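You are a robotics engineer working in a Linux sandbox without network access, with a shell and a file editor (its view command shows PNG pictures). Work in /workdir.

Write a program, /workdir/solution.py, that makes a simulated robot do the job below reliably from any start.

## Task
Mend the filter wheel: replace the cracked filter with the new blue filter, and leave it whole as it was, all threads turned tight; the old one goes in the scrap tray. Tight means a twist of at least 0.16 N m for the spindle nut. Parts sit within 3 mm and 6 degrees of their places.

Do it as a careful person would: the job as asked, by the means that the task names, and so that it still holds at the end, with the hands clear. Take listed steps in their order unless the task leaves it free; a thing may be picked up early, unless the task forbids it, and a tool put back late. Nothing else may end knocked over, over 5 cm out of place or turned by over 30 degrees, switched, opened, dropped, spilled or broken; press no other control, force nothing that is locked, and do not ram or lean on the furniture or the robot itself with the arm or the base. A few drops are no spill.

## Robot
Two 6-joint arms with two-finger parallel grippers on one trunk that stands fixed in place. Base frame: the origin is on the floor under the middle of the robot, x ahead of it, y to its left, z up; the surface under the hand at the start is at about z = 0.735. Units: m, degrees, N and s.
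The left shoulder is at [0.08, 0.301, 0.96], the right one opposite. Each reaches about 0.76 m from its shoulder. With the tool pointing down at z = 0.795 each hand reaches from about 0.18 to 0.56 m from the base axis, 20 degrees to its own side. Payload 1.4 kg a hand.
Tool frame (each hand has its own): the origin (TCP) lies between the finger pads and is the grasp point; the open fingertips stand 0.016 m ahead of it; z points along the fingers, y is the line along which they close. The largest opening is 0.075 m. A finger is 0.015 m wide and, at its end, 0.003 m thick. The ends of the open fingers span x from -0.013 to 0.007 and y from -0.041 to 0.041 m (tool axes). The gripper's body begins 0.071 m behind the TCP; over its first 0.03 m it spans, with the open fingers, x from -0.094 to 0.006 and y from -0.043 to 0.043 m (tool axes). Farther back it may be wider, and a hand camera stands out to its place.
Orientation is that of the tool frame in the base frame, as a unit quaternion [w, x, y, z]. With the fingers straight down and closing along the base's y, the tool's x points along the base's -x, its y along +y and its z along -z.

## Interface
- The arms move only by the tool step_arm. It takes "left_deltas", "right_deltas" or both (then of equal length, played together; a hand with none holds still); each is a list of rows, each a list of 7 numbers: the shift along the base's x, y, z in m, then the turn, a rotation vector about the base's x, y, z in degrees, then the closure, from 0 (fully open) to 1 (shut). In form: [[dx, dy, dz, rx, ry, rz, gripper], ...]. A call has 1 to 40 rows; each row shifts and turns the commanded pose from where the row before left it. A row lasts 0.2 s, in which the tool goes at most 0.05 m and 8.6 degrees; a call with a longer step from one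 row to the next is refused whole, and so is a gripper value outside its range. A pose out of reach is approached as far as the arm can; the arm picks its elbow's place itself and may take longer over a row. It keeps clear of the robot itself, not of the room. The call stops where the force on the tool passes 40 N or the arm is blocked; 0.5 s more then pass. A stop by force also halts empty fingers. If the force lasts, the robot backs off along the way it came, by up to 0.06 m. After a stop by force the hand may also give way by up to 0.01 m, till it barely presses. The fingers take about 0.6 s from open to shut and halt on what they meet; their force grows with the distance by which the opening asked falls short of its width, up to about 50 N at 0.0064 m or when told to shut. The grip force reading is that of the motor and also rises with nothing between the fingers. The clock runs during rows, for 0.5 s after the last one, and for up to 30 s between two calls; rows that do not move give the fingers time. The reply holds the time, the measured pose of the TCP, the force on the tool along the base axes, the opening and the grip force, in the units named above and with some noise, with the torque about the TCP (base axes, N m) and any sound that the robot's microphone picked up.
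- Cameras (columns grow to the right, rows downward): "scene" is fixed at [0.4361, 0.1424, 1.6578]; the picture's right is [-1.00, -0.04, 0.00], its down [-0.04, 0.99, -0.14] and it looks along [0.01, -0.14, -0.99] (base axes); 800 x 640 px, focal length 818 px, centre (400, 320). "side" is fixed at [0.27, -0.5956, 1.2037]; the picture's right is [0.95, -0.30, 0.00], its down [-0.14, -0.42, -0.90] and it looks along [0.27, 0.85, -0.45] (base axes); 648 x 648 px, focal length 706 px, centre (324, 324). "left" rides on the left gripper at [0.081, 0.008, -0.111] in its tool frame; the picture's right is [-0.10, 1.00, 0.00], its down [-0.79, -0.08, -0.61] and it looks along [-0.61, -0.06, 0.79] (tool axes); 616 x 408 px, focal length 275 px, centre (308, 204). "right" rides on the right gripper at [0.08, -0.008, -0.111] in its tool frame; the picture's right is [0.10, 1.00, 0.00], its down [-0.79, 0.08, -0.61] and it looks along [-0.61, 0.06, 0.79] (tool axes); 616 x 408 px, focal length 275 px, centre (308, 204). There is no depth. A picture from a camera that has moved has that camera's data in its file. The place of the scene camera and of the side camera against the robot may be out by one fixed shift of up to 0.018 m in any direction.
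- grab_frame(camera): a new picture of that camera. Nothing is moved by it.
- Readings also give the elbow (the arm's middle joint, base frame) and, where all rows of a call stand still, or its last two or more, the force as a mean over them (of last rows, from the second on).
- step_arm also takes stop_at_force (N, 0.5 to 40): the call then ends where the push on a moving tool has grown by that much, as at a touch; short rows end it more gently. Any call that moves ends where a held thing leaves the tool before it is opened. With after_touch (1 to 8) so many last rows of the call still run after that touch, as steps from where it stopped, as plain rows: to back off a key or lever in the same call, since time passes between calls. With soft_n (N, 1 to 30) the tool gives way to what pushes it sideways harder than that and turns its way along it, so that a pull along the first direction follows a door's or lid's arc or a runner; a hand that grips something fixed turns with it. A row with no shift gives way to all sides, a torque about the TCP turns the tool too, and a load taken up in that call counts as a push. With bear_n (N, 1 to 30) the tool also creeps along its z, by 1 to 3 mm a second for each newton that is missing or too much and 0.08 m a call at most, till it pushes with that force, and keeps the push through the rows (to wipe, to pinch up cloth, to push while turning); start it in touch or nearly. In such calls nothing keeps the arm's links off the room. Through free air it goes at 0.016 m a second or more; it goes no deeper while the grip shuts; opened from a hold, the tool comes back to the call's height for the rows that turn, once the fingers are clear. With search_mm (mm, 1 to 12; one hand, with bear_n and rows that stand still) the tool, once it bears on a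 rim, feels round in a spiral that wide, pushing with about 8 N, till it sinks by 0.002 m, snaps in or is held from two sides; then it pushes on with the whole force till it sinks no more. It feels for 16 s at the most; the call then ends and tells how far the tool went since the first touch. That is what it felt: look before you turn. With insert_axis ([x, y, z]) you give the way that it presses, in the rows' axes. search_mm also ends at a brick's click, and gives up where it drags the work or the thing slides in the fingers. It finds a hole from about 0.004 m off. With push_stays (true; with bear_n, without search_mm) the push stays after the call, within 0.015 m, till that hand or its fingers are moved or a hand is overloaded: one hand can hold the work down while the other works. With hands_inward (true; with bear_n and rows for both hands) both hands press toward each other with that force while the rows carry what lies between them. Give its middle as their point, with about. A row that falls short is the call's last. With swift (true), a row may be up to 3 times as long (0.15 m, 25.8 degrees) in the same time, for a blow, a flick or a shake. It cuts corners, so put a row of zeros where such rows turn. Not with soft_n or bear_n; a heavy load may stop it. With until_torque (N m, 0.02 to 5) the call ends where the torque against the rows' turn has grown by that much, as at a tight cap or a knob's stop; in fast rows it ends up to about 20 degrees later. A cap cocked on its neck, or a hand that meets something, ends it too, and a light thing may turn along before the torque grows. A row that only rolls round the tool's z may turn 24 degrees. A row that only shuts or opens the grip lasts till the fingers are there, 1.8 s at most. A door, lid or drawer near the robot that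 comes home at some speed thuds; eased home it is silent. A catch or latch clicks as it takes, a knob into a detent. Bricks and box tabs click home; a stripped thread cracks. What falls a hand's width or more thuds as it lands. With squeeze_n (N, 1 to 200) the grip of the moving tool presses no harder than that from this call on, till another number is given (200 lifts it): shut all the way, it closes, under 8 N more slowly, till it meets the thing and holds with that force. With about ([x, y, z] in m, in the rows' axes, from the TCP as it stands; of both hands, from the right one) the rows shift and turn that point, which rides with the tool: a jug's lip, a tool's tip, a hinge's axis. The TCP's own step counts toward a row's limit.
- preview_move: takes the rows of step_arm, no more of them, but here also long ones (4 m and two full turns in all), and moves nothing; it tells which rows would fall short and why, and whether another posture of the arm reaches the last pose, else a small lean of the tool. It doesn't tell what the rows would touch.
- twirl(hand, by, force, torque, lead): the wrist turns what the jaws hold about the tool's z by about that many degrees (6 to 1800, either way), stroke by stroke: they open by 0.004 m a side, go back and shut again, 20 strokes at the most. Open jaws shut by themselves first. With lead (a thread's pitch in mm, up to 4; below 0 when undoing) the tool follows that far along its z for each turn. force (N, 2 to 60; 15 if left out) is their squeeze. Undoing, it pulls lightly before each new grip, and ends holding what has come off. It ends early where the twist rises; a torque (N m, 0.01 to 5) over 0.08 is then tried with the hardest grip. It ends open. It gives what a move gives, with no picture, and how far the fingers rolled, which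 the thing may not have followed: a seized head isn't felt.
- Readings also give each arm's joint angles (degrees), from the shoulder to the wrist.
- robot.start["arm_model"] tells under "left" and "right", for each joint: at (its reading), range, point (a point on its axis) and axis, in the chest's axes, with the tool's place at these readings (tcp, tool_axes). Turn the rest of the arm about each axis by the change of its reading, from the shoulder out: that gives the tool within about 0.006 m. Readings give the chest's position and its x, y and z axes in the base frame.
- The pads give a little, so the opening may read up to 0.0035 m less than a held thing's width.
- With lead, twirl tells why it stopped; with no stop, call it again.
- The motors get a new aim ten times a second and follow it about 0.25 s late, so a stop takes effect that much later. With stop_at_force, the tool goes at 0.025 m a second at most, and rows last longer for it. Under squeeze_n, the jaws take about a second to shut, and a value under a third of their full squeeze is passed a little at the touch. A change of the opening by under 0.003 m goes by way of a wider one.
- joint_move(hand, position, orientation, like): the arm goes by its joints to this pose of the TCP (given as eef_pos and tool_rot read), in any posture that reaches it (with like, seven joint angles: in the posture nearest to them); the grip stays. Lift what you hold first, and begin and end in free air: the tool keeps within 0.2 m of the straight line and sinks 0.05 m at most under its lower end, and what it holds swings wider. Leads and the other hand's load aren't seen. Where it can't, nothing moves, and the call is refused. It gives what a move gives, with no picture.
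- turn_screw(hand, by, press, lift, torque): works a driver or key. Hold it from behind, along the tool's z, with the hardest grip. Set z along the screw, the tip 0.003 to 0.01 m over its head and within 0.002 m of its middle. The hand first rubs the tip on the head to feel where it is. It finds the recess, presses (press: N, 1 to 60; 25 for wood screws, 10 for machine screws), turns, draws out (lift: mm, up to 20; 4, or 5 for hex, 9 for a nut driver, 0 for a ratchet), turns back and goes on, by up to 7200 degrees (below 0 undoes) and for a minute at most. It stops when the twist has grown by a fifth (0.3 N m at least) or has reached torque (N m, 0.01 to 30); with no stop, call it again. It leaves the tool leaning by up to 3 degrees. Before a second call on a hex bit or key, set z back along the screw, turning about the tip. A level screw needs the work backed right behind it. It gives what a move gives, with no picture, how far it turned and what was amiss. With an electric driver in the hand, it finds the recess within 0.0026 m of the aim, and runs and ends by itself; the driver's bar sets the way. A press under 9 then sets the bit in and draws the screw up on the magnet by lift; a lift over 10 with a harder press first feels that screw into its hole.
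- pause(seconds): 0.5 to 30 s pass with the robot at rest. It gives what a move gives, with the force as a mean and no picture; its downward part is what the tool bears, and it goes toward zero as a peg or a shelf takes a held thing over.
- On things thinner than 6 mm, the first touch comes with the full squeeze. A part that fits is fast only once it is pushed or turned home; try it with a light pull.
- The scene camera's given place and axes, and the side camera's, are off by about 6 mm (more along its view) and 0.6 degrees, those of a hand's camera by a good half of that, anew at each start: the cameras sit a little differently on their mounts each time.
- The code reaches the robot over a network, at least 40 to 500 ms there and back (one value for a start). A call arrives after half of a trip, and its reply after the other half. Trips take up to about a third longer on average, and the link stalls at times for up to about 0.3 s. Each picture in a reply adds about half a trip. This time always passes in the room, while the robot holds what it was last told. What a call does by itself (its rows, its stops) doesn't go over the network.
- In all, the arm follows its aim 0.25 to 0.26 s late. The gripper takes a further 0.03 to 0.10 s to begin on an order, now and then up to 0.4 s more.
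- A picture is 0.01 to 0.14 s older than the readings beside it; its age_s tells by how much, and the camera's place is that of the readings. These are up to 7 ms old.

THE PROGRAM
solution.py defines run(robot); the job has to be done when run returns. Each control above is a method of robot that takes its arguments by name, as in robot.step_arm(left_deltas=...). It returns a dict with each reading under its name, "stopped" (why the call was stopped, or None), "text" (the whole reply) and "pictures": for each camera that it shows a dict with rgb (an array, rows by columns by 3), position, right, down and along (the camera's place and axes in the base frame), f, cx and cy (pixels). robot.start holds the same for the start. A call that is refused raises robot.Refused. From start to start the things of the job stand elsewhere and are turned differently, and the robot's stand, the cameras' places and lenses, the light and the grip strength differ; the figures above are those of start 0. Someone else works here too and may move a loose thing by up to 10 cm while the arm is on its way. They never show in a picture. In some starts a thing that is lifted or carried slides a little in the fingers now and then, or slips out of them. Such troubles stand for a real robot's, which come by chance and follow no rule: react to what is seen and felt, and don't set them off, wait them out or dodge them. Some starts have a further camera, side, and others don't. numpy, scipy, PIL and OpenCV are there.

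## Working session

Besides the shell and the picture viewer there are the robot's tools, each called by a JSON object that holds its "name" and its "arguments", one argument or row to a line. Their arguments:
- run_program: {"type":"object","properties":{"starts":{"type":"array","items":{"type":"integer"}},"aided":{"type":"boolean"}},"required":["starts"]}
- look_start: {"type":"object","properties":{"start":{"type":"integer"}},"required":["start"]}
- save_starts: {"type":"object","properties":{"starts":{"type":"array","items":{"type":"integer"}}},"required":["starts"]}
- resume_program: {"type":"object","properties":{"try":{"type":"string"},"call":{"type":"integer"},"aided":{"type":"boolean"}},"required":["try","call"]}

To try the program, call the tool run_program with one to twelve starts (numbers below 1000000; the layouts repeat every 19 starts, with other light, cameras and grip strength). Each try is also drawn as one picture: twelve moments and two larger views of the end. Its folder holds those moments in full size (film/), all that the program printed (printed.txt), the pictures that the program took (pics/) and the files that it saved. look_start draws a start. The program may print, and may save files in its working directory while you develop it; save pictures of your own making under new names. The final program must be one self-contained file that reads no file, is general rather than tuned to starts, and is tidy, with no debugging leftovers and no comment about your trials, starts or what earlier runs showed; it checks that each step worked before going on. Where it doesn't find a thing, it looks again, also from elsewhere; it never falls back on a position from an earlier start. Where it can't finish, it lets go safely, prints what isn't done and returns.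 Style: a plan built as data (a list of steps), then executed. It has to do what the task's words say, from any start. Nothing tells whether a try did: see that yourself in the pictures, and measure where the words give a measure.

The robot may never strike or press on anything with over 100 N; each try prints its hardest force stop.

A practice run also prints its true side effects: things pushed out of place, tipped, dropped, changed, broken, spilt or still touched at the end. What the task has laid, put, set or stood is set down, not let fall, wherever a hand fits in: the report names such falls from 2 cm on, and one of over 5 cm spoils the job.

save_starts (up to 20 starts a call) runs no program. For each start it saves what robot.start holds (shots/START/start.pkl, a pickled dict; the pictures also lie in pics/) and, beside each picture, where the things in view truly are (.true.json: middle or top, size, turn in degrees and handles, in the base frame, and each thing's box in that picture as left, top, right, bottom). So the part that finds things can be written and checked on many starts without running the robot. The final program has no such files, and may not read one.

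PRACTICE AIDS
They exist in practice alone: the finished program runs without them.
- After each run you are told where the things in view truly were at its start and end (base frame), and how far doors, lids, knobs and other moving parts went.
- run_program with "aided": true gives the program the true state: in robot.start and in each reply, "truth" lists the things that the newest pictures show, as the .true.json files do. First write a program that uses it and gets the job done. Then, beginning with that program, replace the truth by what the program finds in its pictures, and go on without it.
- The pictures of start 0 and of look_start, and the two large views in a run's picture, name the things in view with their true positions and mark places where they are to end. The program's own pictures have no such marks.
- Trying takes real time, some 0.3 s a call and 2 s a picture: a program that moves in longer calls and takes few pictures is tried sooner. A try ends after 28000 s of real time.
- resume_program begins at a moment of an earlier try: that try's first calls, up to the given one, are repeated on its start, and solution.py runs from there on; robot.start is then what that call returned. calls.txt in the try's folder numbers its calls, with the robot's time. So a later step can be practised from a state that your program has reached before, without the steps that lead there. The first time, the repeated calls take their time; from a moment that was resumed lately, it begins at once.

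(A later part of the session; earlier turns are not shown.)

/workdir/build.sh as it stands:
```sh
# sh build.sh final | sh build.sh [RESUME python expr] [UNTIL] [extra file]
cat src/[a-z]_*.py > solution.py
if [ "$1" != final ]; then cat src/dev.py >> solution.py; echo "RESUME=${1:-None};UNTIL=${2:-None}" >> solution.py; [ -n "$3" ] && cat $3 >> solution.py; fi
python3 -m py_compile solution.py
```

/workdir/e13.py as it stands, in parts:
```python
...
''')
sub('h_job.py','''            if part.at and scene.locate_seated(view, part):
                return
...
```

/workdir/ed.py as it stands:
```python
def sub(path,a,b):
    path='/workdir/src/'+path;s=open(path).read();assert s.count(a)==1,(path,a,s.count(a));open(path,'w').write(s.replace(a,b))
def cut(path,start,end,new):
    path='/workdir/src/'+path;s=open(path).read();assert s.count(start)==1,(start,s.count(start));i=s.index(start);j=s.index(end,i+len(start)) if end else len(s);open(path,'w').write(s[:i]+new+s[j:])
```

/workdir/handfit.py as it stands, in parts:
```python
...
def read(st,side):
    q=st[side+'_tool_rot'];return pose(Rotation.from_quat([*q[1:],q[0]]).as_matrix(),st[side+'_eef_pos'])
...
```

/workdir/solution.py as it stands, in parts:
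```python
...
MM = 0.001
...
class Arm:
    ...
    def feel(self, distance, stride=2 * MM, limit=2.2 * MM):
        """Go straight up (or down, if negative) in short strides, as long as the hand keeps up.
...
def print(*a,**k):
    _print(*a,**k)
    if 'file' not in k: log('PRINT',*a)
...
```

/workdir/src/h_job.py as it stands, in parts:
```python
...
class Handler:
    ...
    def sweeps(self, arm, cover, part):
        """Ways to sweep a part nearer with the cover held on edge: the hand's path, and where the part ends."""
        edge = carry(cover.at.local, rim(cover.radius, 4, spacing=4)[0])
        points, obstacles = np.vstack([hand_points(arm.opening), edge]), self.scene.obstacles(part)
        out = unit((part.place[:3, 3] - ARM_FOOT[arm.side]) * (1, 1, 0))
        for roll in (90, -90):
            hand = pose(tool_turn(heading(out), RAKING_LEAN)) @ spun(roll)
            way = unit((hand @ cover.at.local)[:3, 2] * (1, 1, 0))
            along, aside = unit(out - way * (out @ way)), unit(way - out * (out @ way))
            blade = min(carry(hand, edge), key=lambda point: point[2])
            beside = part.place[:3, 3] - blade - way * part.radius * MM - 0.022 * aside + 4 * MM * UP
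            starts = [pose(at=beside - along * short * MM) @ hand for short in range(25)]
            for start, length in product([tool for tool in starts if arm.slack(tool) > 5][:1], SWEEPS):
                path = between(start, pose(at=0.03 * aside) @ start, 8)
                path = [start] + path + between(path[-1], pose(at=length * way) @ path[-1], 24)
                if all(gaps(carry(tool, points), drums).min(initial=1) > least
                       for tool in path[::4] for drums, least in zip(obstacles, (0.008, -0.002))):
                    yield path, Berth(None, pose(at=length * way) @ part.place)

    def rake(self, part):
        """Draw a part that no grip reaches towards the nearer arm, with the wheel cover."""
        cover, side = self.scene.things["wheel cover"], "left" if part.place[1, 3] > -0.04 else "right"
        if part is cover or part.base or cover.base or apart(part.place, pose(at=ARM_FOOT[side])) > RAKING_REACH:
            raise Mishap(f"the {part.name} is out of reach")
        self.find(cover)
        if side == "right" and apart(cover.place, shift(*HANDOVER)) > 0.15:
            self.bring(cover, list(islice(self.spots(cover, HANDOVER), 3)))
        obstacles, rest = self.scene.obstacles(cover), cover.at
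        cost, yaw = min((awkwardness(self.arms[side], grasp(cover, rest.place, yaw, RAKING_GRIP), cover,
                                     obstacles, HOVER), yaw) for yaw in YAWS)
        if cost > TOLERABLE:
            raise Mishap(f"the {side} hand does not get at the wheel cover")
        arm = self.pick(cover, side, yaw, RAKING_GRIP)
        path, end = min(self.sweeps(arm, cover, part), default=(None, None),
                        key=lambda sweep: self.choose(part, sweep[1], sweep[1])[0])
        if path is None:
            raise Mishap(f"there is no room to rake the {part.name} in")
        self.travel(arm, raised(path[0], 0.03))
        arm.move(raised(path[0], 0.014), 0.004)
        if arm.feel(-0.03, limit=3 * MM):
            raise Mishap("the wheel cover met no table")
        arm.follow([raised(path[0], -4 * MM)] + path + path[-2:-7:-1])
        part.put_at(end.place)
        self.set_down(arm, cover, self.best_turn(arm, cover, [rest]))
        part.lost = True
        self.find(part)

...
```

```bash
cd /workdir && cat > e14.py <<'E'
from ed import *
sub('h_job.py','for short in range(25)]','for short in range(33)]')
sub('h_job.py','if arm.feel(-0.03, limit=3 * MM):','if arm.feel(-0.044, limit=3 * MM):')
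E
python3 e14.py; sh build.sh final; awk 'length>120' solution.py; cp -r src old/src_057; sh build.sh None None; echo "ATTEMPTS=8" >> solution.py; python3 -c "print([n%19 for n in (442,461,480,499,518,537,446,465,448,467)])"
```

```text
[5, 5, 5, 5, 5, 5, 9, 9, 11, 11]
```

{"name": "run_program", "arguments": {
  "starts": [442,461,480,499,518,537,446,465,448,467],
  "aided": true
}}

```text
start 442: the program ran to its end; ended at 1468 s after 1100 calls; force stops 0; side effects: none; picture: runs/057_start442/film.png
truly, at the start (base frame, m): filter module middle [0.541, 0.162, 0.786], turned -86.0 degrees; blue filter middle [0.76, 0.084, 0.744], turned 83.0 degrees; baffle ring middle [0.496, 0.159, 0.786], turned -86.0 degrees; teal filter middle [0.521, 0.121, 0.776], turned -86.0 degrees; baffle ring middle [0.521, 0.121, 0.786], turned -86.0 degrees; green filter middle [0.566, 0.124, 0.776], turned -86.0 degrees; baffle ring middle [0.566, 0.124, 0.786], turned -86.0 degrees; yellow filter middle [0.586, 0.165, 0.776], turned -86.0 degrees; baffle ring middle [0.586, 0.165, 0.786], turned -86.0 degrees; red filter middle [0.561, 0.202, 0.776], turned -86.0 degrees; baffle ring middle [0.561, 0.202, 0.786], turned -86.0 degrees; purple filter middle [0.516, 0.199, 0.776], turned -86.0 degrees; baffle ring middle [0.516, 0.199, 0.786], turned -86.0 degrees; wheel cover middle [0.541, 0.162, 0.801], turned -86.0 degrees; belt pulley middle [0.541, 0.162, 0.818], turned -86.0 degrees; spindle nut middle [0.541, 0.162, 0.834], turned -86.0 degrees
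truly, at the end (base frame, m): filter module middle [0.541, 0.162, 0.786], turned -86.0 degrees; blue filter middle [0.496, 0.158, 0.776], turned 80.0 degrees; baffle ring middle [0.496, 0.158, 0.786], turned -86.0 degrees; teal filter middle [0.521, 0.121, 0.776], turned -86.0 degrees; baffle ring middle [0.522, 0.122, 0.786], turned -86.0 degrees; green filter middle [0.566, 0.124, 0.776], turned -86.0 degrees; baffle ring middle [0.566, 0.125, 0.786], turned -86.0 degrees; yellow filter middle [0.586, 0.165, 0.776], turned -86.0 degrees; baffle ring middle [0.586, 0.165, 0.786], turned -86.0 degrees; red filter middle [0.561, 0.202, 0.776], turned -86.0 degrees; baffle ring middle [0.561, 0.202, 0.786], turned -86.0 degrees; purple filter middle [0.516, 0.199, 0.776], turned -86.0 degrees; baffle ring middle [0.516, 0.198, 0.786], turned -86.0 degrees; wheel cover middle [0.541, 0.162, 0.801], turned 155.0 degrees; belt pulley middle [0.542, 0.162, 0.818], turned -48.0 degrees; spindle nut middle [0.541, 0.162, 0.834], turned -12.0 degrees
set aside wheel cover: the wheel cover slipped out of the fingers
tilted []
Done t=1468 calls=1100 pics=255

start 461: the program ran to its end; ended at 1430 s after 1090 calls; force stops 0; side effects: none; picture: runs/057_start461/film.png
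truly, at the start (base frame, m): filter module middle [0.541, 0.162, 0.786], turned -86.0 degrees; blue filter middle [0.76, 0.084, 0.744], turned 83.0 degrees; baffle ring middle [0.496, 0.159, 0.786], turned -86.0 degrees; teal filter middle [0.521, 0.121, 0.776], turned -86.0 degrees; baffle ring middle [0.521, 0.121, 0.786], turned -86.0 degrees; green filter middle [0.566, 0.124, 0.776], turned -86.0 degrees; baffle ring middle [0.566, 0.124, 0.786], turned -86.0 degrees; yellow filter middle [0.586, 0.165, 0.776], turned -86.0 degrees; baffle ring middle [0.586, 0.165, 0.786], turned -86.0 degrees; red filter middle [0.561, 0.202, 0.776], turned -86.0 degrees; baffle ring middle [0.561, 0.202, 0.786], turned -86.0 degrees; purple filter middle [0.516, 0.199, 0.776], turned -86.0 degrees; baffle ring middle [0.516, 0.199, 0.786], turned -86.0 degrees; wheel cover middle [0.541, 0.162, 0.801], turned -86.0 degrees; belt pulley middle [0.541, 0.162, 0.818], turned -86.0 degrees; spindle nut middle [0.541, 0.162, 0.834], turned -86.0 degrees
truly, at the end (base frame, m): filter module middle [0.541, 0.162, 0.786], turned -86.0 degrees; blue filter middle [0.496, 0.158, 0.776], turned 148.0 degrees; baffle ring middle [0.495, 0.158, 0.786], turned -86.0 degrees; teal filter middle [0.521, 0.121, 0.776], turned -86.0 degrees; baffle ring middle [0.522, 0.121, 0.786], turned -86.0 degrees; green filter middle [0.566, 0.124, 0.776], turned -86.0 degrees; baffle ring middle [0.566, 0.125, 0.786], turned -86.0 degrees; yellow filter middle [0.586, 0.165, 0.776], turned -86.0 degrees; baffle ring middle [0.586, 0.165, 0.786], turned -86.0 degrees; red filter middle [0.561, 0.202, 0.776], turned -86.0 degrees; baffle ring middle [0.561, 0.202, 0.786], turned -86.0 degrees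; purple filter middle [0.516, 0.199, 0.776], turned -86.0 degrees; baffle ring middle [0.517, 0.199, 0.786], turned -86.0 degrees; wheel cover middle [0.541, 0.162, 0.801], turned -87.0 degrees; belt pulley middle [0.541, 0.162, 0.818], turned -75.0 degrees; spindle nut middle [0.541, 0.162, 0.834], turned -16.0 degrees
tilted []
Done t=1430 calls=1090 pics=245

start 480: the program ran to its end; ended at 1284 s after 1064 calls; force stops 0; side effects: none; picture: runs/057_start480/film.png
truly, at the start (base frame, m): filter module middle [0.541, 0.162, 0.786], turned -86.0 degrees; blue filter middle [0.76, 0.084, 0.744], turned 83.0 degrees; baffle ring middle [0.496, 0.159, 0.786], turned -86.0 degrees; teal filter middle [0.521, 0.121, 0.776], turned -86.0 degrees; baffle ring middle [0.521, 0.121, 0.786], turned -86.0 degrees; green filter middle [0.566, 0.124, 0.776], turned -86.0 degrees; baffle ring middle [0.566, 0.124, 0.786], turned -86.0 degrees; yellow filter middle [0.586, 0.165, 0.776], turned -86.0 degrees; baffle ring middle [0.586, 0.165, 0.786], turned -86.0 degrees; red filter middle [0.561, 0.202, 0.776], turned -86.0 degrees; baffle ring middle [0.561, 0.202, 0.786], turned -86.0 degrees; purple filter middle [0.516, 0.199, 0.776], turned -86.0 degrees; baffle ring middle [0.516, 0.199, 0.786], turned -86.0 degrees; wheel cover middle [0.541, 0.162, 0.801], turned -86.0 degrees; belt pulley middle [0.541, 0.162, 0.818], turned -86.0 degrees; spindle nut middle [0.541, 0.162, 0.834], turned -86.0 degrees
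truly, at the end (base frame, m): filter module middle [0.541, 0.161, 0.786], turned -86.0 degrees; blue filter middle [0.496, 0.158, 0.776], turned 93.0 degrees; baffle ring middle [0.496, 0.158, 0.786], turned -87.0 degrees; teal filter middle [0.521, 0.121, 0.776], turned -86.0 degrees; baffle ring middle [0.522, 0.122, 0.786], turned -86.0 degrees; green filter middle [0.566, 0.124, 0.776], turned -86.0 degrees; baffle ring middle [0.566, 0.125, 0.786], turned -86.0 degrees; yellow filter middle [0.586, 0.165, 0.776], turned -86.0 degrees; baffle ring middle [0.586, 0.165, 0.786], turned -86.0 degrees; red filter middle [0.561, 0.202, 0.776], turned -86.0 degrees; baffle ring middle [0.561, 0.201, 0.786], turned -86.0 degrees; purple filter middle [0.516, 0.199, 0.776], turned -86.0 degrees; baffle ring middle [0.516, 0.198, 0.786], turned -86.0 degrees; wheel cover middle [0.542, 0.161, 0.801], turned -86.0 degrees; belt pulley middle [0.542, 0.162, 0.818], turned -70.0 degrees; spindle nut middle [0.541, 0.161, 0.834], turned -14.0 degrees
fit new filter: the fingers do not get round the new filter
tilted []
Done t=1284 calls=1064 pics=239

start 499: the program ran to its end; ended at 1205 s after 1023 calls; force stops 0; side effects: none; picture: runs/057_start499/film.png
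truly, at the start (base frame, m): filter module middle [0.541, 0.162, 0.786], turned -86.0 degrees; blue filter middle [0.76, 0.084, 0.744], turned 83.0 degrees; baffle ring middle [0.496, 0.159, 0.786], turned -86.0 degrees; teal filter middle [0.521, 0.121, 0.776], turned -86.0 degrees; baffle ring middle [0.521, 0.121, 0.786], turned -86.0 degrees; green filter middle [0.566, 0.124, 0.776], turned -86.0 degrees; baffle ring middle [0.566, 0.124, 0.786], turned -86.0 degrees; yellow filter middle [0.586, 0.165, 0.776], turned -86.0 degrees; baffle ring middle [0.586, 0.165, 0.786], turned -86.0 degrees; red filter middle [0.561, 0.202, 0.776], turned -86.0 degrees; baffle ring middle [0.561, 0.202, 0.786], turned -86.0 degrees; purple filter middle [0.516, 0.199, 0.776], turned -86.0 degrees; baffle ring middle [0.516, 0.199, 0.786], turned -86.0 degrees; wheel cover middle [0.541, 0.162, 0.801], turned -86.0 degrees; belt pulley middle [0.541, 0.162, 0.818], turned -86.0 degrees; spindle nut middle [0.541, 0.162, 0.834], turned -86.0 degrees
truly, at the end (base frame, m): filter module middle [0.541, 0.162, 0.786], turned -86.0 degrees; blue filter middle [0.497, 0.159, 0.776], turned 75.0 degrees; baffle ring middle [0.497, 0.159, 0.786], turned -86.0 degrees; teal filter middle [0.521, 0.121, 0.776], turned -86.0 degrees; baffle ring middle [0.521, 0.122, 0.786], turned -86.0 degrees; green filter middle [0.566, 0.124, 0.776], turned -86.0 degrees; baffle ring middle [0.566, 0.124, 0.786], turned -86.0 degrees; yellow filter middle [0.586, 0.165, 0.776], turned -86.0 degrees; baffle ring middle [0.585, 0.165, 0.786], turned -86.0 degrees; red filter middle [0.561, 0.202, 0.776], turned -86.0 degrees; baffle ring middle [0.561, 0.201, 0.786], turned -86.0 degrees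; purple filter middle [0.516, 0.199, 0.776], turned -86.0 degrees; baffle ring middle [0.516, 0.198, 0.786], turned -86.0 degrees; wheel cover middle [0.542, 0.161, 0.801], turned -86.0 degrees; belt pulley middle [0.542, 0.161, 0.818], turned -68.0 degrees; spindle nut middle [0.541, 0.162, 0.834], turned -14.0 degrees
fit new filter: the new filter has moved
fit new filter: the new filter has moved
tilted []
Done t=1205 calls=1023 pics=229

start 518: the program ran to its end; ended at 1298 s after 993 calls; force stops 0; side effects: none; picture: runs/057_start518/film.png
truly, at the start (base frame, m): filter module middle [0.541, 0.162, 0.786], turned -86.0 degrees; blue filter middle [0.76, 0.084, 0.744], turned 83.0 degrees; baffle ring middle [0.496, 0.159, 0.786], turned -86.0 degrees; teal filter middle [0.521, 0.121, 0.776], turned -86.0 degrees; baffle ring middle [0.521, 0.121, 0.786], turned -86.0 degrees; green filter middle [0.566, 0.124, 0.776], turned -86.0 degrees; baffle ring middle [0.566, 0.124, 0.786], turned -86.0 degrees; yellow filter middle [0.586, 0.165, 0.776], turned -86.0 degrees; baffle ring middle [0.586, 0.165, 0.786], turned -86.0 degrees; red filter middle [0.561, 0.202, 0.776], turned -86.0 degrees; baffle ring middle [0.561, 0.202, 0.786], turned -86.0 degrees; purple filter middle [0.516, 0.199, 0.776], turned -86.0 degrees; baffle ring middle [0.516, 0.199, 0.786], turned -86.0 degrees; wheel cover middle [0.541, 0.162, 0.801], turned -86.0 degrees; belt pulley middle [0.541, 0.162, 0.818], turned -86.0 degrees; spindle nut middle [0.541, 0.162, 0.834], turned -86.0 degrees
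truly, at the end (base frame, m): filter module middle [0.541, 0.162, 0.786], turned -86.0 degrees; blue filter middle [0.497, 0.158, 0.776], turned 141.0 degrees; baffle ring middle [0.497, 0.158, 0.786], turned -70.0 degrees; teal filter middle [0.521, 0.121, 0.776], turned -86.0 degrees; baffle ring middle [0.522, 0.121, 0.786], turned -86.0 degrees; green filter middle [0.566, 0.124, 0.776], turned -86.0 degrees; baffle ring middle [0.566, 0.124, 0.786], turned -86.0 degrees; yellow filter middle [0.586, 0.165, 0.776], turned -86.0 degrees; baffle ring middle [0.586, 0.165, 0.786], turned -86.0 degrees; red filter middle [0.561, 0.202, 0.776], turned -86.0 degrees; baffle ring middle [0.561, 0.202, 0.786], turned -86.0 degrees; purple filter middle [0.516, 0.199, 0.776], turned -86.0 degrees; baffle ring middle [0.517, 0.199, 0.786], turned -86.0 degrees; wheel cover middle [0.541, 0.161, 0.801], turned -86.0 degrees; belt pulley middle [0.542, 0.162, 0.818], turned -69.0 degrees; spindle nut middle [0.541, 0.162, 0.834], turned -17.0 degrees
tilted []
Done t=1298 calls=993 pics=223

start 537: the program ran to its end; ended at 1304 s after 1066 calls; force stops 0; side effects: none; picture: runs/057_start537/film.png
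truly, at the start (base frame, m): filter module middle [0.541, 0.162, 0.786], turned -86.0 degrees; blue filter middle [0.76, 0.084, 0.744], turned 83.0 degrees; baffle ring middle [0.496, 0.159, 0.786], turned -86.0 degrees; teal filter middle [0.521, 0.121, 0.776], turned -86.0 degrees; baffle ring middle [0.521, 0.121, 0.786], turned -86.0 degrees; green filter middle [0.566, 0.124, 0.776], turned -86.0 degrees; baffle ring middle [0.566, 0.124, 0.786], turned -86.0 degrees; yellow filter middle [0.586, 0.165, 0.776], turned -86.0 degrees; baffle ring middle [0.586, 0.165, 0.786], turned -86.0 degrees; red filter middle [0.561, 0.202, 0.776], turned -86.0 degrees; baffle ring middle [0.561, 0.202, 0.786], turned -86.0 degrees; purple filter middle [0.516, 0.199, 0.776], turned -86.0 degrees; baffle ring middle [0.516, 0.199, 0.786], turned -86.0 degrees; wheel cover middle [0.541, 0.162, 0.801], turned -86.0 degrees; belt pulley middle [0.541, 0.162, 0.818], turned -86.0 degrees; spindle nut middle [0.541, 0.162, 0.834], turned -86.0 degrees
truly, at the end (base frame, m): filter module middle [0.541, 0.162, 0.786], turned -86.0 degrees; blue filter middle [0.496, 0.158, 0.776], turned 93.0 degrees; baffle ring middle [0.496, 0.158, 0.786], turned -88.0 degrees; teal filter middle [0.521, 0.121, 0.776], turned -86.0 degrees; baffle ring middle [0.522, 0.121, 0.786], turned -86.0 degrees; green filter middle [0.566, 0.124, 0.776], turned -86.0 degrees; baffle ring middle [0.566, 0.125, 0.786], turned -86.0 degrees; yellow filter middle [0.586, 0.165, 0.776], turned -86.0 degrees; baffle ring middle [0.586, 0.165, 0.786], turned -86.0 degrees; red filter middle [0.561, 0.202, 0.776], turned -86.0 degrees; baffle ring middle [0.561, 0.202, 0.786], turned -86.0 degrees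; purple filter middle [0.516, 0.199, 0.776], turned -86.0 degrees; baffle ring middle [0.516, 0.198, 0.786], turned -86.0 degrees; wheel cover middle [0.541, 0.161, 0.801], turned -84.0 degrees; belt pulley middle [0.542, 0.161, 0.818], turned -29.0 degrees; spindle nut middle [0.541, 0.162, 0.834], turned -10.0 degrees
fit new filter: the fingers do not get round the new filter
tilted []
Done t=1304 calls=1066 pics=254

start 446: the program ran to its end; ended at 1260 s after 953 calls; force stops 0; side effects: none; picture: runs/057_start446/film.png
truly, at the start (base frame, m): filter module middle [0.539, 0.185, 0.786], turned -87.0 degrees; blue filter middle [0.689, -0.205, 0.744], turned 105.0 degrees; baffle ring middle [0.494, 0.183, 0.786], turned -87.0 degrees; teal filter middle [0.519, 0.145, 0.776], turned -87.0 degrees; baffle ring middle [0.519, 0.145, 0.786], turned -87.0 degrees; green filter middle [0.564, 0.147, 0.776], turned -87.0 degrees; baffle ring middle [0.564, 0.147, 0.786], turned -87.0 degrees; yellow filter middle [0.584, 0.187, 0.776], turned -87.0 degrees; baffle ring middle [0.584, 0.187, 0.786], turned -87.0 degrees; red filter middle [0.56, 0.225, 0.776], turned -87.0 degrees; baffle ring middle [0.56, 0.225, 0.786], turned -87.0 degrees; purple filter middle [0.515, 0.223, 0.776], turned -87.0 degrees; baffle ring middle [0.515, 0.223, 0.786], turned -87.0 degrees; wheel cover middle [0.539, 0.185, 0.801], turned -87.0 degrees; belt pulley middle [0.539, 0.185, 0.818], turned -87.0 degrees; spindle nut middle [0.539, 0.185, 0.834], turned -87.0 degrees
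truly, at the end (base frame, m): filter module middle [0.539, 0.185, 0.786], turned -87.0 degrees; blue filter middle [0.494, 0.183, 0.776], turned 104.0 degrees; baffle ring middle [0.494, 0.182, 0.786], turned -88.0 degrees; teal filter middle [0.519, 0.145, 0.776], turned -87.0 degrees; baffle ring middle [0.519, 0.144, 0.786], turned -88.0 degrees; green filter middle [0.564, 0.147, 0.776], turned -87.0 degrees; baffle ring middle [0.564, 0.148, 0.786], turned -87.0 degrees; yellow filter middle [0.584, 0.188, 0.776], turned -87.0 degrees; baffle ring middle [0.584, 0.188, 0.786], turned -87.0 degrees; red filter middle [0.56, 0.225, 0.776], turned -87.0 degrees; baffle ring middle [0.559, 0.225, 0.786], turned -87.0 degrees; purple filter middle [0.515, 0.223, 0.776], turned -87.0 degrees; baffle ring middle [0.515, 0.222, 0.786], turned -87.0 degrees; wheel cover middle [0.54, 0.185, 0.801], turned -87.0 degrees; belt pulley middle [0.539, 0.185, 0.818], turned -74.0 degrees; spindle nut middle [0.539, 0.185, 0.834], turned -10.0 degrees
scrap cracked filter: the cracked filter is not where it was
tilted []
Done t=1260 calls=953 pics=219

start 465: the program ran to its end; ended at 1346 s after 907 calls; force stops 0; side effects: none; picture: runs/057_start465/film.png
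truly, at the start (base frame, m): filter module middle [0.539, 0.185, 0.786], turned -87.0 degrees; blue filter middle [0.689, -0.205, 0.744], turned 105.0 degrees; baffle ring middle [0.494, 0.183, 0.786], turned -87.0 degrees; teal filter middle [0.519, 0.145, 0.776], turned -87.0 degrees; baffle ring middle [0.519, 0.145, 0.786], turned -87.0 degrees; green filter middle [0.564, 0.147, 0.776], turned -87.0 degrees; baffle ring middle [0.564, 0.147, 0.786], turned -87.0 degrees; yellow filter middle [0.584, 0.187, 0.776], turned -87.0 degrees; baffle ring middle [0.584, 0.187, 0.786], turned -87.0 degrees; red filter middle [0.56, 0.225, 0.776], turned -87.0 degrees; baffle ring middle [0.56, 0.225, 0.786], turned -87.0 degrees; purple filter middle [0.515, 0.223, 0.776], turned -87.0 degrees; baffle ring middle [0.515, 0.223, 0.786], turned -87.0 degrees; wheel cover middle [0.539, 0.185, 0.801], turned -87.0 degrees; belt pulley middle [0.539, 0.185, 0.818], turned -87.0 degrees; spindle nut middle [0.539, 0.185, 0.834], turned -87.0 degrees
truly, at the end (base frame, m): filter module middle [0.539, 0.185, 0.786], turned -87.0 degrees; blue filter middle [0.494, 0.183, 0.776], turned 105.0 degrees; baffle ring middle [0.494, 0.183, 0.786], turned -86.0 degrees; teal filter middle [0.519, 0.145, 0.776], turned -87.0 degrees; baffle ring middle [0.519, 0.145, 0.786], turned -87.0 degrees; green filter middle [0.564, 0.147, 0.776], turned -87.0 degrees; baffle ring middle [0.564, 0.147, 0.786], turned -87.0 degrees; yellow filter middle [0.584, 0.187, 0.776], turned -87.0 degrees; baffle ring middle [0.584, 0.187, 0.786], turned -87.0 degrees; red filter middle [0.56, 0.225, 0.776], turned -87.0 degrees; baffle ring middle [0.56, 0.225, 0.786], turned -87.0 degrees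; purple filter middle [0.515, 0.223, 0.776], turned -87.0 degrees; baffle ring middle [0.515, 0.222, 0.786], turned -87.0 degrees; wheel cover middle [0.539, 0.185, 0.801], turned 154.0 degrees; belt pulley middle [0.539, 0.184, 0.818], turned -62.0 degrees; spindle nut middle [0.539, 0.185, 0.834], turned 35.0 degrees
set aside wheel cover: the wheel cover slipped out of the fingers
scrap cracked filter: the cracked filter is not where it was
tilted []
Done t=1346 calls=907 pics=209

start 448: the program ran to its end; ended at 1236 s after 1022 calls; force stops 0; side effects: none; picture: runs/057_start448/film.png
truly, at the start (base frame, m): filter module middle [0.511, 0.062, 0.786], turned -103.0 degrees; blue filter middle [0.552, -0.119, 0.744], turned -127.0 degrees; baffle ring middle [0.468, 0.072, 0.786], turned -103.0 degrees; teal filter middle [0.481, 0.029, 0.776], turned -103.0 degrees; baffle ring middle [0.481, 0.029, 0.786], turned -103.0 degrees; green filter middle [0.525, 0.019, 0.776], turned -103.0 degrees; baffle ring middle [0.525, 0.019, 0.786], turned -103.0 degrees; yellow filter middle [0.555, 0.052, 0.776], turned -103.0 degrees; baffle ring middle [0.555, 0.052, 0.786], turned -103.0 degrees; red filter middle [0.542, 0.095, 0.776], turned -103.0 degrees; baffle ring middle [0.542, 0.095, 0.786], turned -103.0 degrees; purple filter middle [0.498, 0.105, 0.776], turned -103.0 degrees; baffle ring middle [0.498, 0.105, 0.786], turned -103.0 degrees; wheel cover middle [0.511, 0.062, 0.801], turned -103.0 degrees; belt pulley middle [0.511, 0.062, 0.818], turned -103.0 degrees; spindle nut middle [0.511, 0.062, 0.834], turned -103.0 degrees
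truly, at the end (base frame, m): filter module middle [0.511, 0.062, 0.786], turned -103.0 degrees; blue filter middle [0.467, 0.072, 0.776], turned -127.0 degrees; baffle ring middle [0.467, 0.073, 0.786], turned -102.0 degrees; teal filter middle [0.481, 0.029, 0.776], turned -103.0 degrees; baffle ring middle [0.481, 0.029, 0.786], turned -103.0 degrees; green filter middle [0.525, 0.019, 0.776], turned -103.0 degrees; baffle ring middle [0.525, 0.02, 0.786], turned -103.0 degrees; yellow filter middle [0.555, 0.052, 0.776], turned -103.0 degrees; baffle ring middle [0.555, 0.052, 0.786], turned -103.0 degrees; red filter middle [0.542, 0.095, 0.776], turned -103.0 degrees; baffle ring middle [0.542, 0.095, 0.786], turned -103.0 degrees; purple filter middle [0.498, 0.105, 0.776], turned -103.0 degrees; baffle ring middle [0.498, 0.105, 0.786], turned -103.0 degrees; wheel cover middle [0.512, 0.062, 0.801], turned -103.0 degrees; belt pulley middle [0.512, 0.062, 0.818], turned -74.0 degrees; spindle nut middle [0.511, 0.062, 0.834], turned -44.0 degrees
scrap cracked filter: the fingers do not get round the cracked filter
scrap cracked filter: the cracked filter is not where it was
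tilted []
Done t=1236 calls=1022 pics=247

start 467: the program ran to its end; ended at 1456 s after 1035 calls; force stops 0; side effects: none; picture: runs/057_start467/film.png
truly, at the start (base frame, m): filter module middle [0.511, 0.062, 0.786], turned -103.0 degrees; blue filter middle [0.552, -0.119, 0.744], turned -127.0 degrees; baffle ring middle [0.468, 0.072, 0.786], turned -103.0 degrees; teal filter middle [0.481, 0.029, 0.776], turned -103.0 degrees; baffle ring middle [0.481, 0.029, 0.786], turned -103.0 degrees; green filter middle [0.525, 0.019, 0.776], turned -103.0 degrees; baffle ring middle [0.525, 0.019, 0.786], turned -103.0 degrees; yellow filter middle [0.555, 0.052, 0.776], turned -103.0 degrees; baffle ring middle [0.555, 0.052, 0.786], turned -103.0 degrees; red filter middle [0.542, 0.095, 0.776], turned -103.0 degrees; baffle ring middle [0.542, 0.095, 0.786], turned -103.0 degrees; purple filter middle [0.498, 0.105, 0.776], turned -103.0 degrees; baffle ring middle [0.498, 0.105, 0.786], turned -103.0 degrees; wheel cover middle [0.511, 0.062, 0.801], turned -103.0 degrees; belt pulley middle [0.511, 0.062, 0.818], turned -103.0 degrees; spindle nut middle [0.511, 0.062, 0.834], turned -103.0 degrees
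truly, at the end (base frame, m): filter module middle [0.511, 0.062, 0.786], turned -103.0 degrees; blue filter middle [0.468, 0.072, 0.776], turned -128.0 degrees; baffle ring middle [0.468, 0.072, 0.786], turned -103.0 degrees; teal filter middle [0.481, 0.029, 0.776], turned -103.0 degrees; baffle ring middle [0.481, 0.03, 0.786], turned -103.0 degrees; green filter middle [0.525, 0.019, 0.776], turned -103.0 degrees; baffle ring middle [0.525, 0.02, 0.786], turned -103.0 degrees; yellow filter middle [0.555, 0.052, 0.776], turned -103.0 degrees; baffle ring middle [0.555, 0.052, 0.786], turned -103.0 degrees; red filter middle [0.542, 0.095, 0.776], turned -103.0 degrees; baffle ring middle [0.542, 0.095, 0.786], turned -103.0 degrees; purple filter middle [0.498, 0.105, 0.776], turned -103.0 degrees; baffle ring middle [0.498, 0.105, 0.786], turned -103.0 degrees; wheel cover middle [0.512, 0.063, 0.801], turned -103.0 degrees; belt pulley middle [0.511, 0.062, 0.818], turned -92.0 degrees; spindle nut middle [0.511, 0.062, 0.834], turned -29.0 degrees
scrap cracked filter: the scrap tray has moved
scrap cracked filter: the cracked filter is not where it was
tilted []
Done t=1456 calls=1035 pics=257
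```

```bash
cd /workdir && sh build.sh final && wc -l solution.py && python3 -c "import ast;ast.parse(open('solution.py').read())" && awk 'length>120' solution.py | wc -l && grep -n -i "truth\|open(\|pickle\|debug\|start [0-9]\|trial" solution.py | head -30; ls; cp solution.py old/final_058.py
```

```text
2027 solution.py
0
327:        def misfit(trial):
328:            return ((view.project(carry(nudged(guess, trial), points)) - found) * normals).sum(1)
440:    def mounted(trial):
441:        return pose(turn(trial[:3]) @ nominal[:3, :3], nominal[:3, 3] + trial[3:])
443:    def pixels_at(trial):
445:            view.camera = mounted(trial)
531:    def learn(self, reading, truth, doubt):
533:        error = np.r_[turn_of(truth[:3, :3] @ reading[:3, :3].T), truth[:3, 3] - reading[:3, 3]]
549:    def truth(self, reading):
553:    def reading(self, truth):
554:        reading = truth
556:            reading = reading @ inv(self.truth(reading)) @ truth
899:        return self.calibration.truth(self.reading)
906:        return joint_slack(self.side, tool @ inv(self.calibration.truth(tool)) @ tool)
1393:            other.calibration.borrow((arm.calibration.truth(over) - over)[:3, 3])
1539:        def merit(trial):
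1540:            moved = norm(trial.place[:3, 3] - part.place[:3, 3]) / SLID[3]
1541:            return trial.share - 0.015 * (moved ** 2 + (angle_between(trial.place, part.place) / SLID[1]) ** 2)
1638:            trial = Berth(berth.base, berth.local @ pose(turn(UP * angle), outward * distance))
1639:            self.line_up(arm, part, trial, level)
1640:            if self.sink(arm, part, trial):
__pycache__
ba.py
build.sh
crop.py
e.py
e1.py
e10.py
e11.py
e12.py
e13.py
e14.py
e2.py
e3.py
e4.py
e5.py
e6.py
e7.py
e8.py
e9.py
ed.py
ends.py
f1.py
f2.py
f3.py
f4.py
f5.py
f6.py
f7.py
fails.py
fing.pkl
fing.py
fit1.py
fit2.py
gcol.py
handfit.py
kin.py
lg.sh
lib.py
mg.py
mont.py
nb.py
o1.txt
off.py
old
ortho.py
p1.py
p2.py
pics
pm.py
ring_cases.pkl
runs
shots
show.py
slides.py
solution.py
src
st.sh
start0
t.py
t10.py
t11.py
t12.py
t13.py
t14.out
t14.py
t15.py
t16.py
t17.py
t18.py
t19.py
t2.py
t20.py
t21.py
t22.py
t23.py
t24.py
t25.py
t26.py
t27.py
t28.py
t29.py
t3.py
t30.py
t31.py
t32.py
t33.py
t34.py
t35.py
t36.py
t37.py
t38.py
t4.py
t40.py
t41.py
t42.py
t43.py
t44.py
t45.py
t46.py
t47.py
t48.py
t49.py
t5.py
t50.py
t51.py
t52.py
t53.py
t54.py
t6.py
t7.py
t8.py
t9.py
tab.py
trk.py
v
x_break.py
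x_cock.py
x_drag.py
x_drop.py
x_drop2.py
x_far.py
x_flip.py
x_lay.py
x_osc.py
x_rake.py
z.py
```

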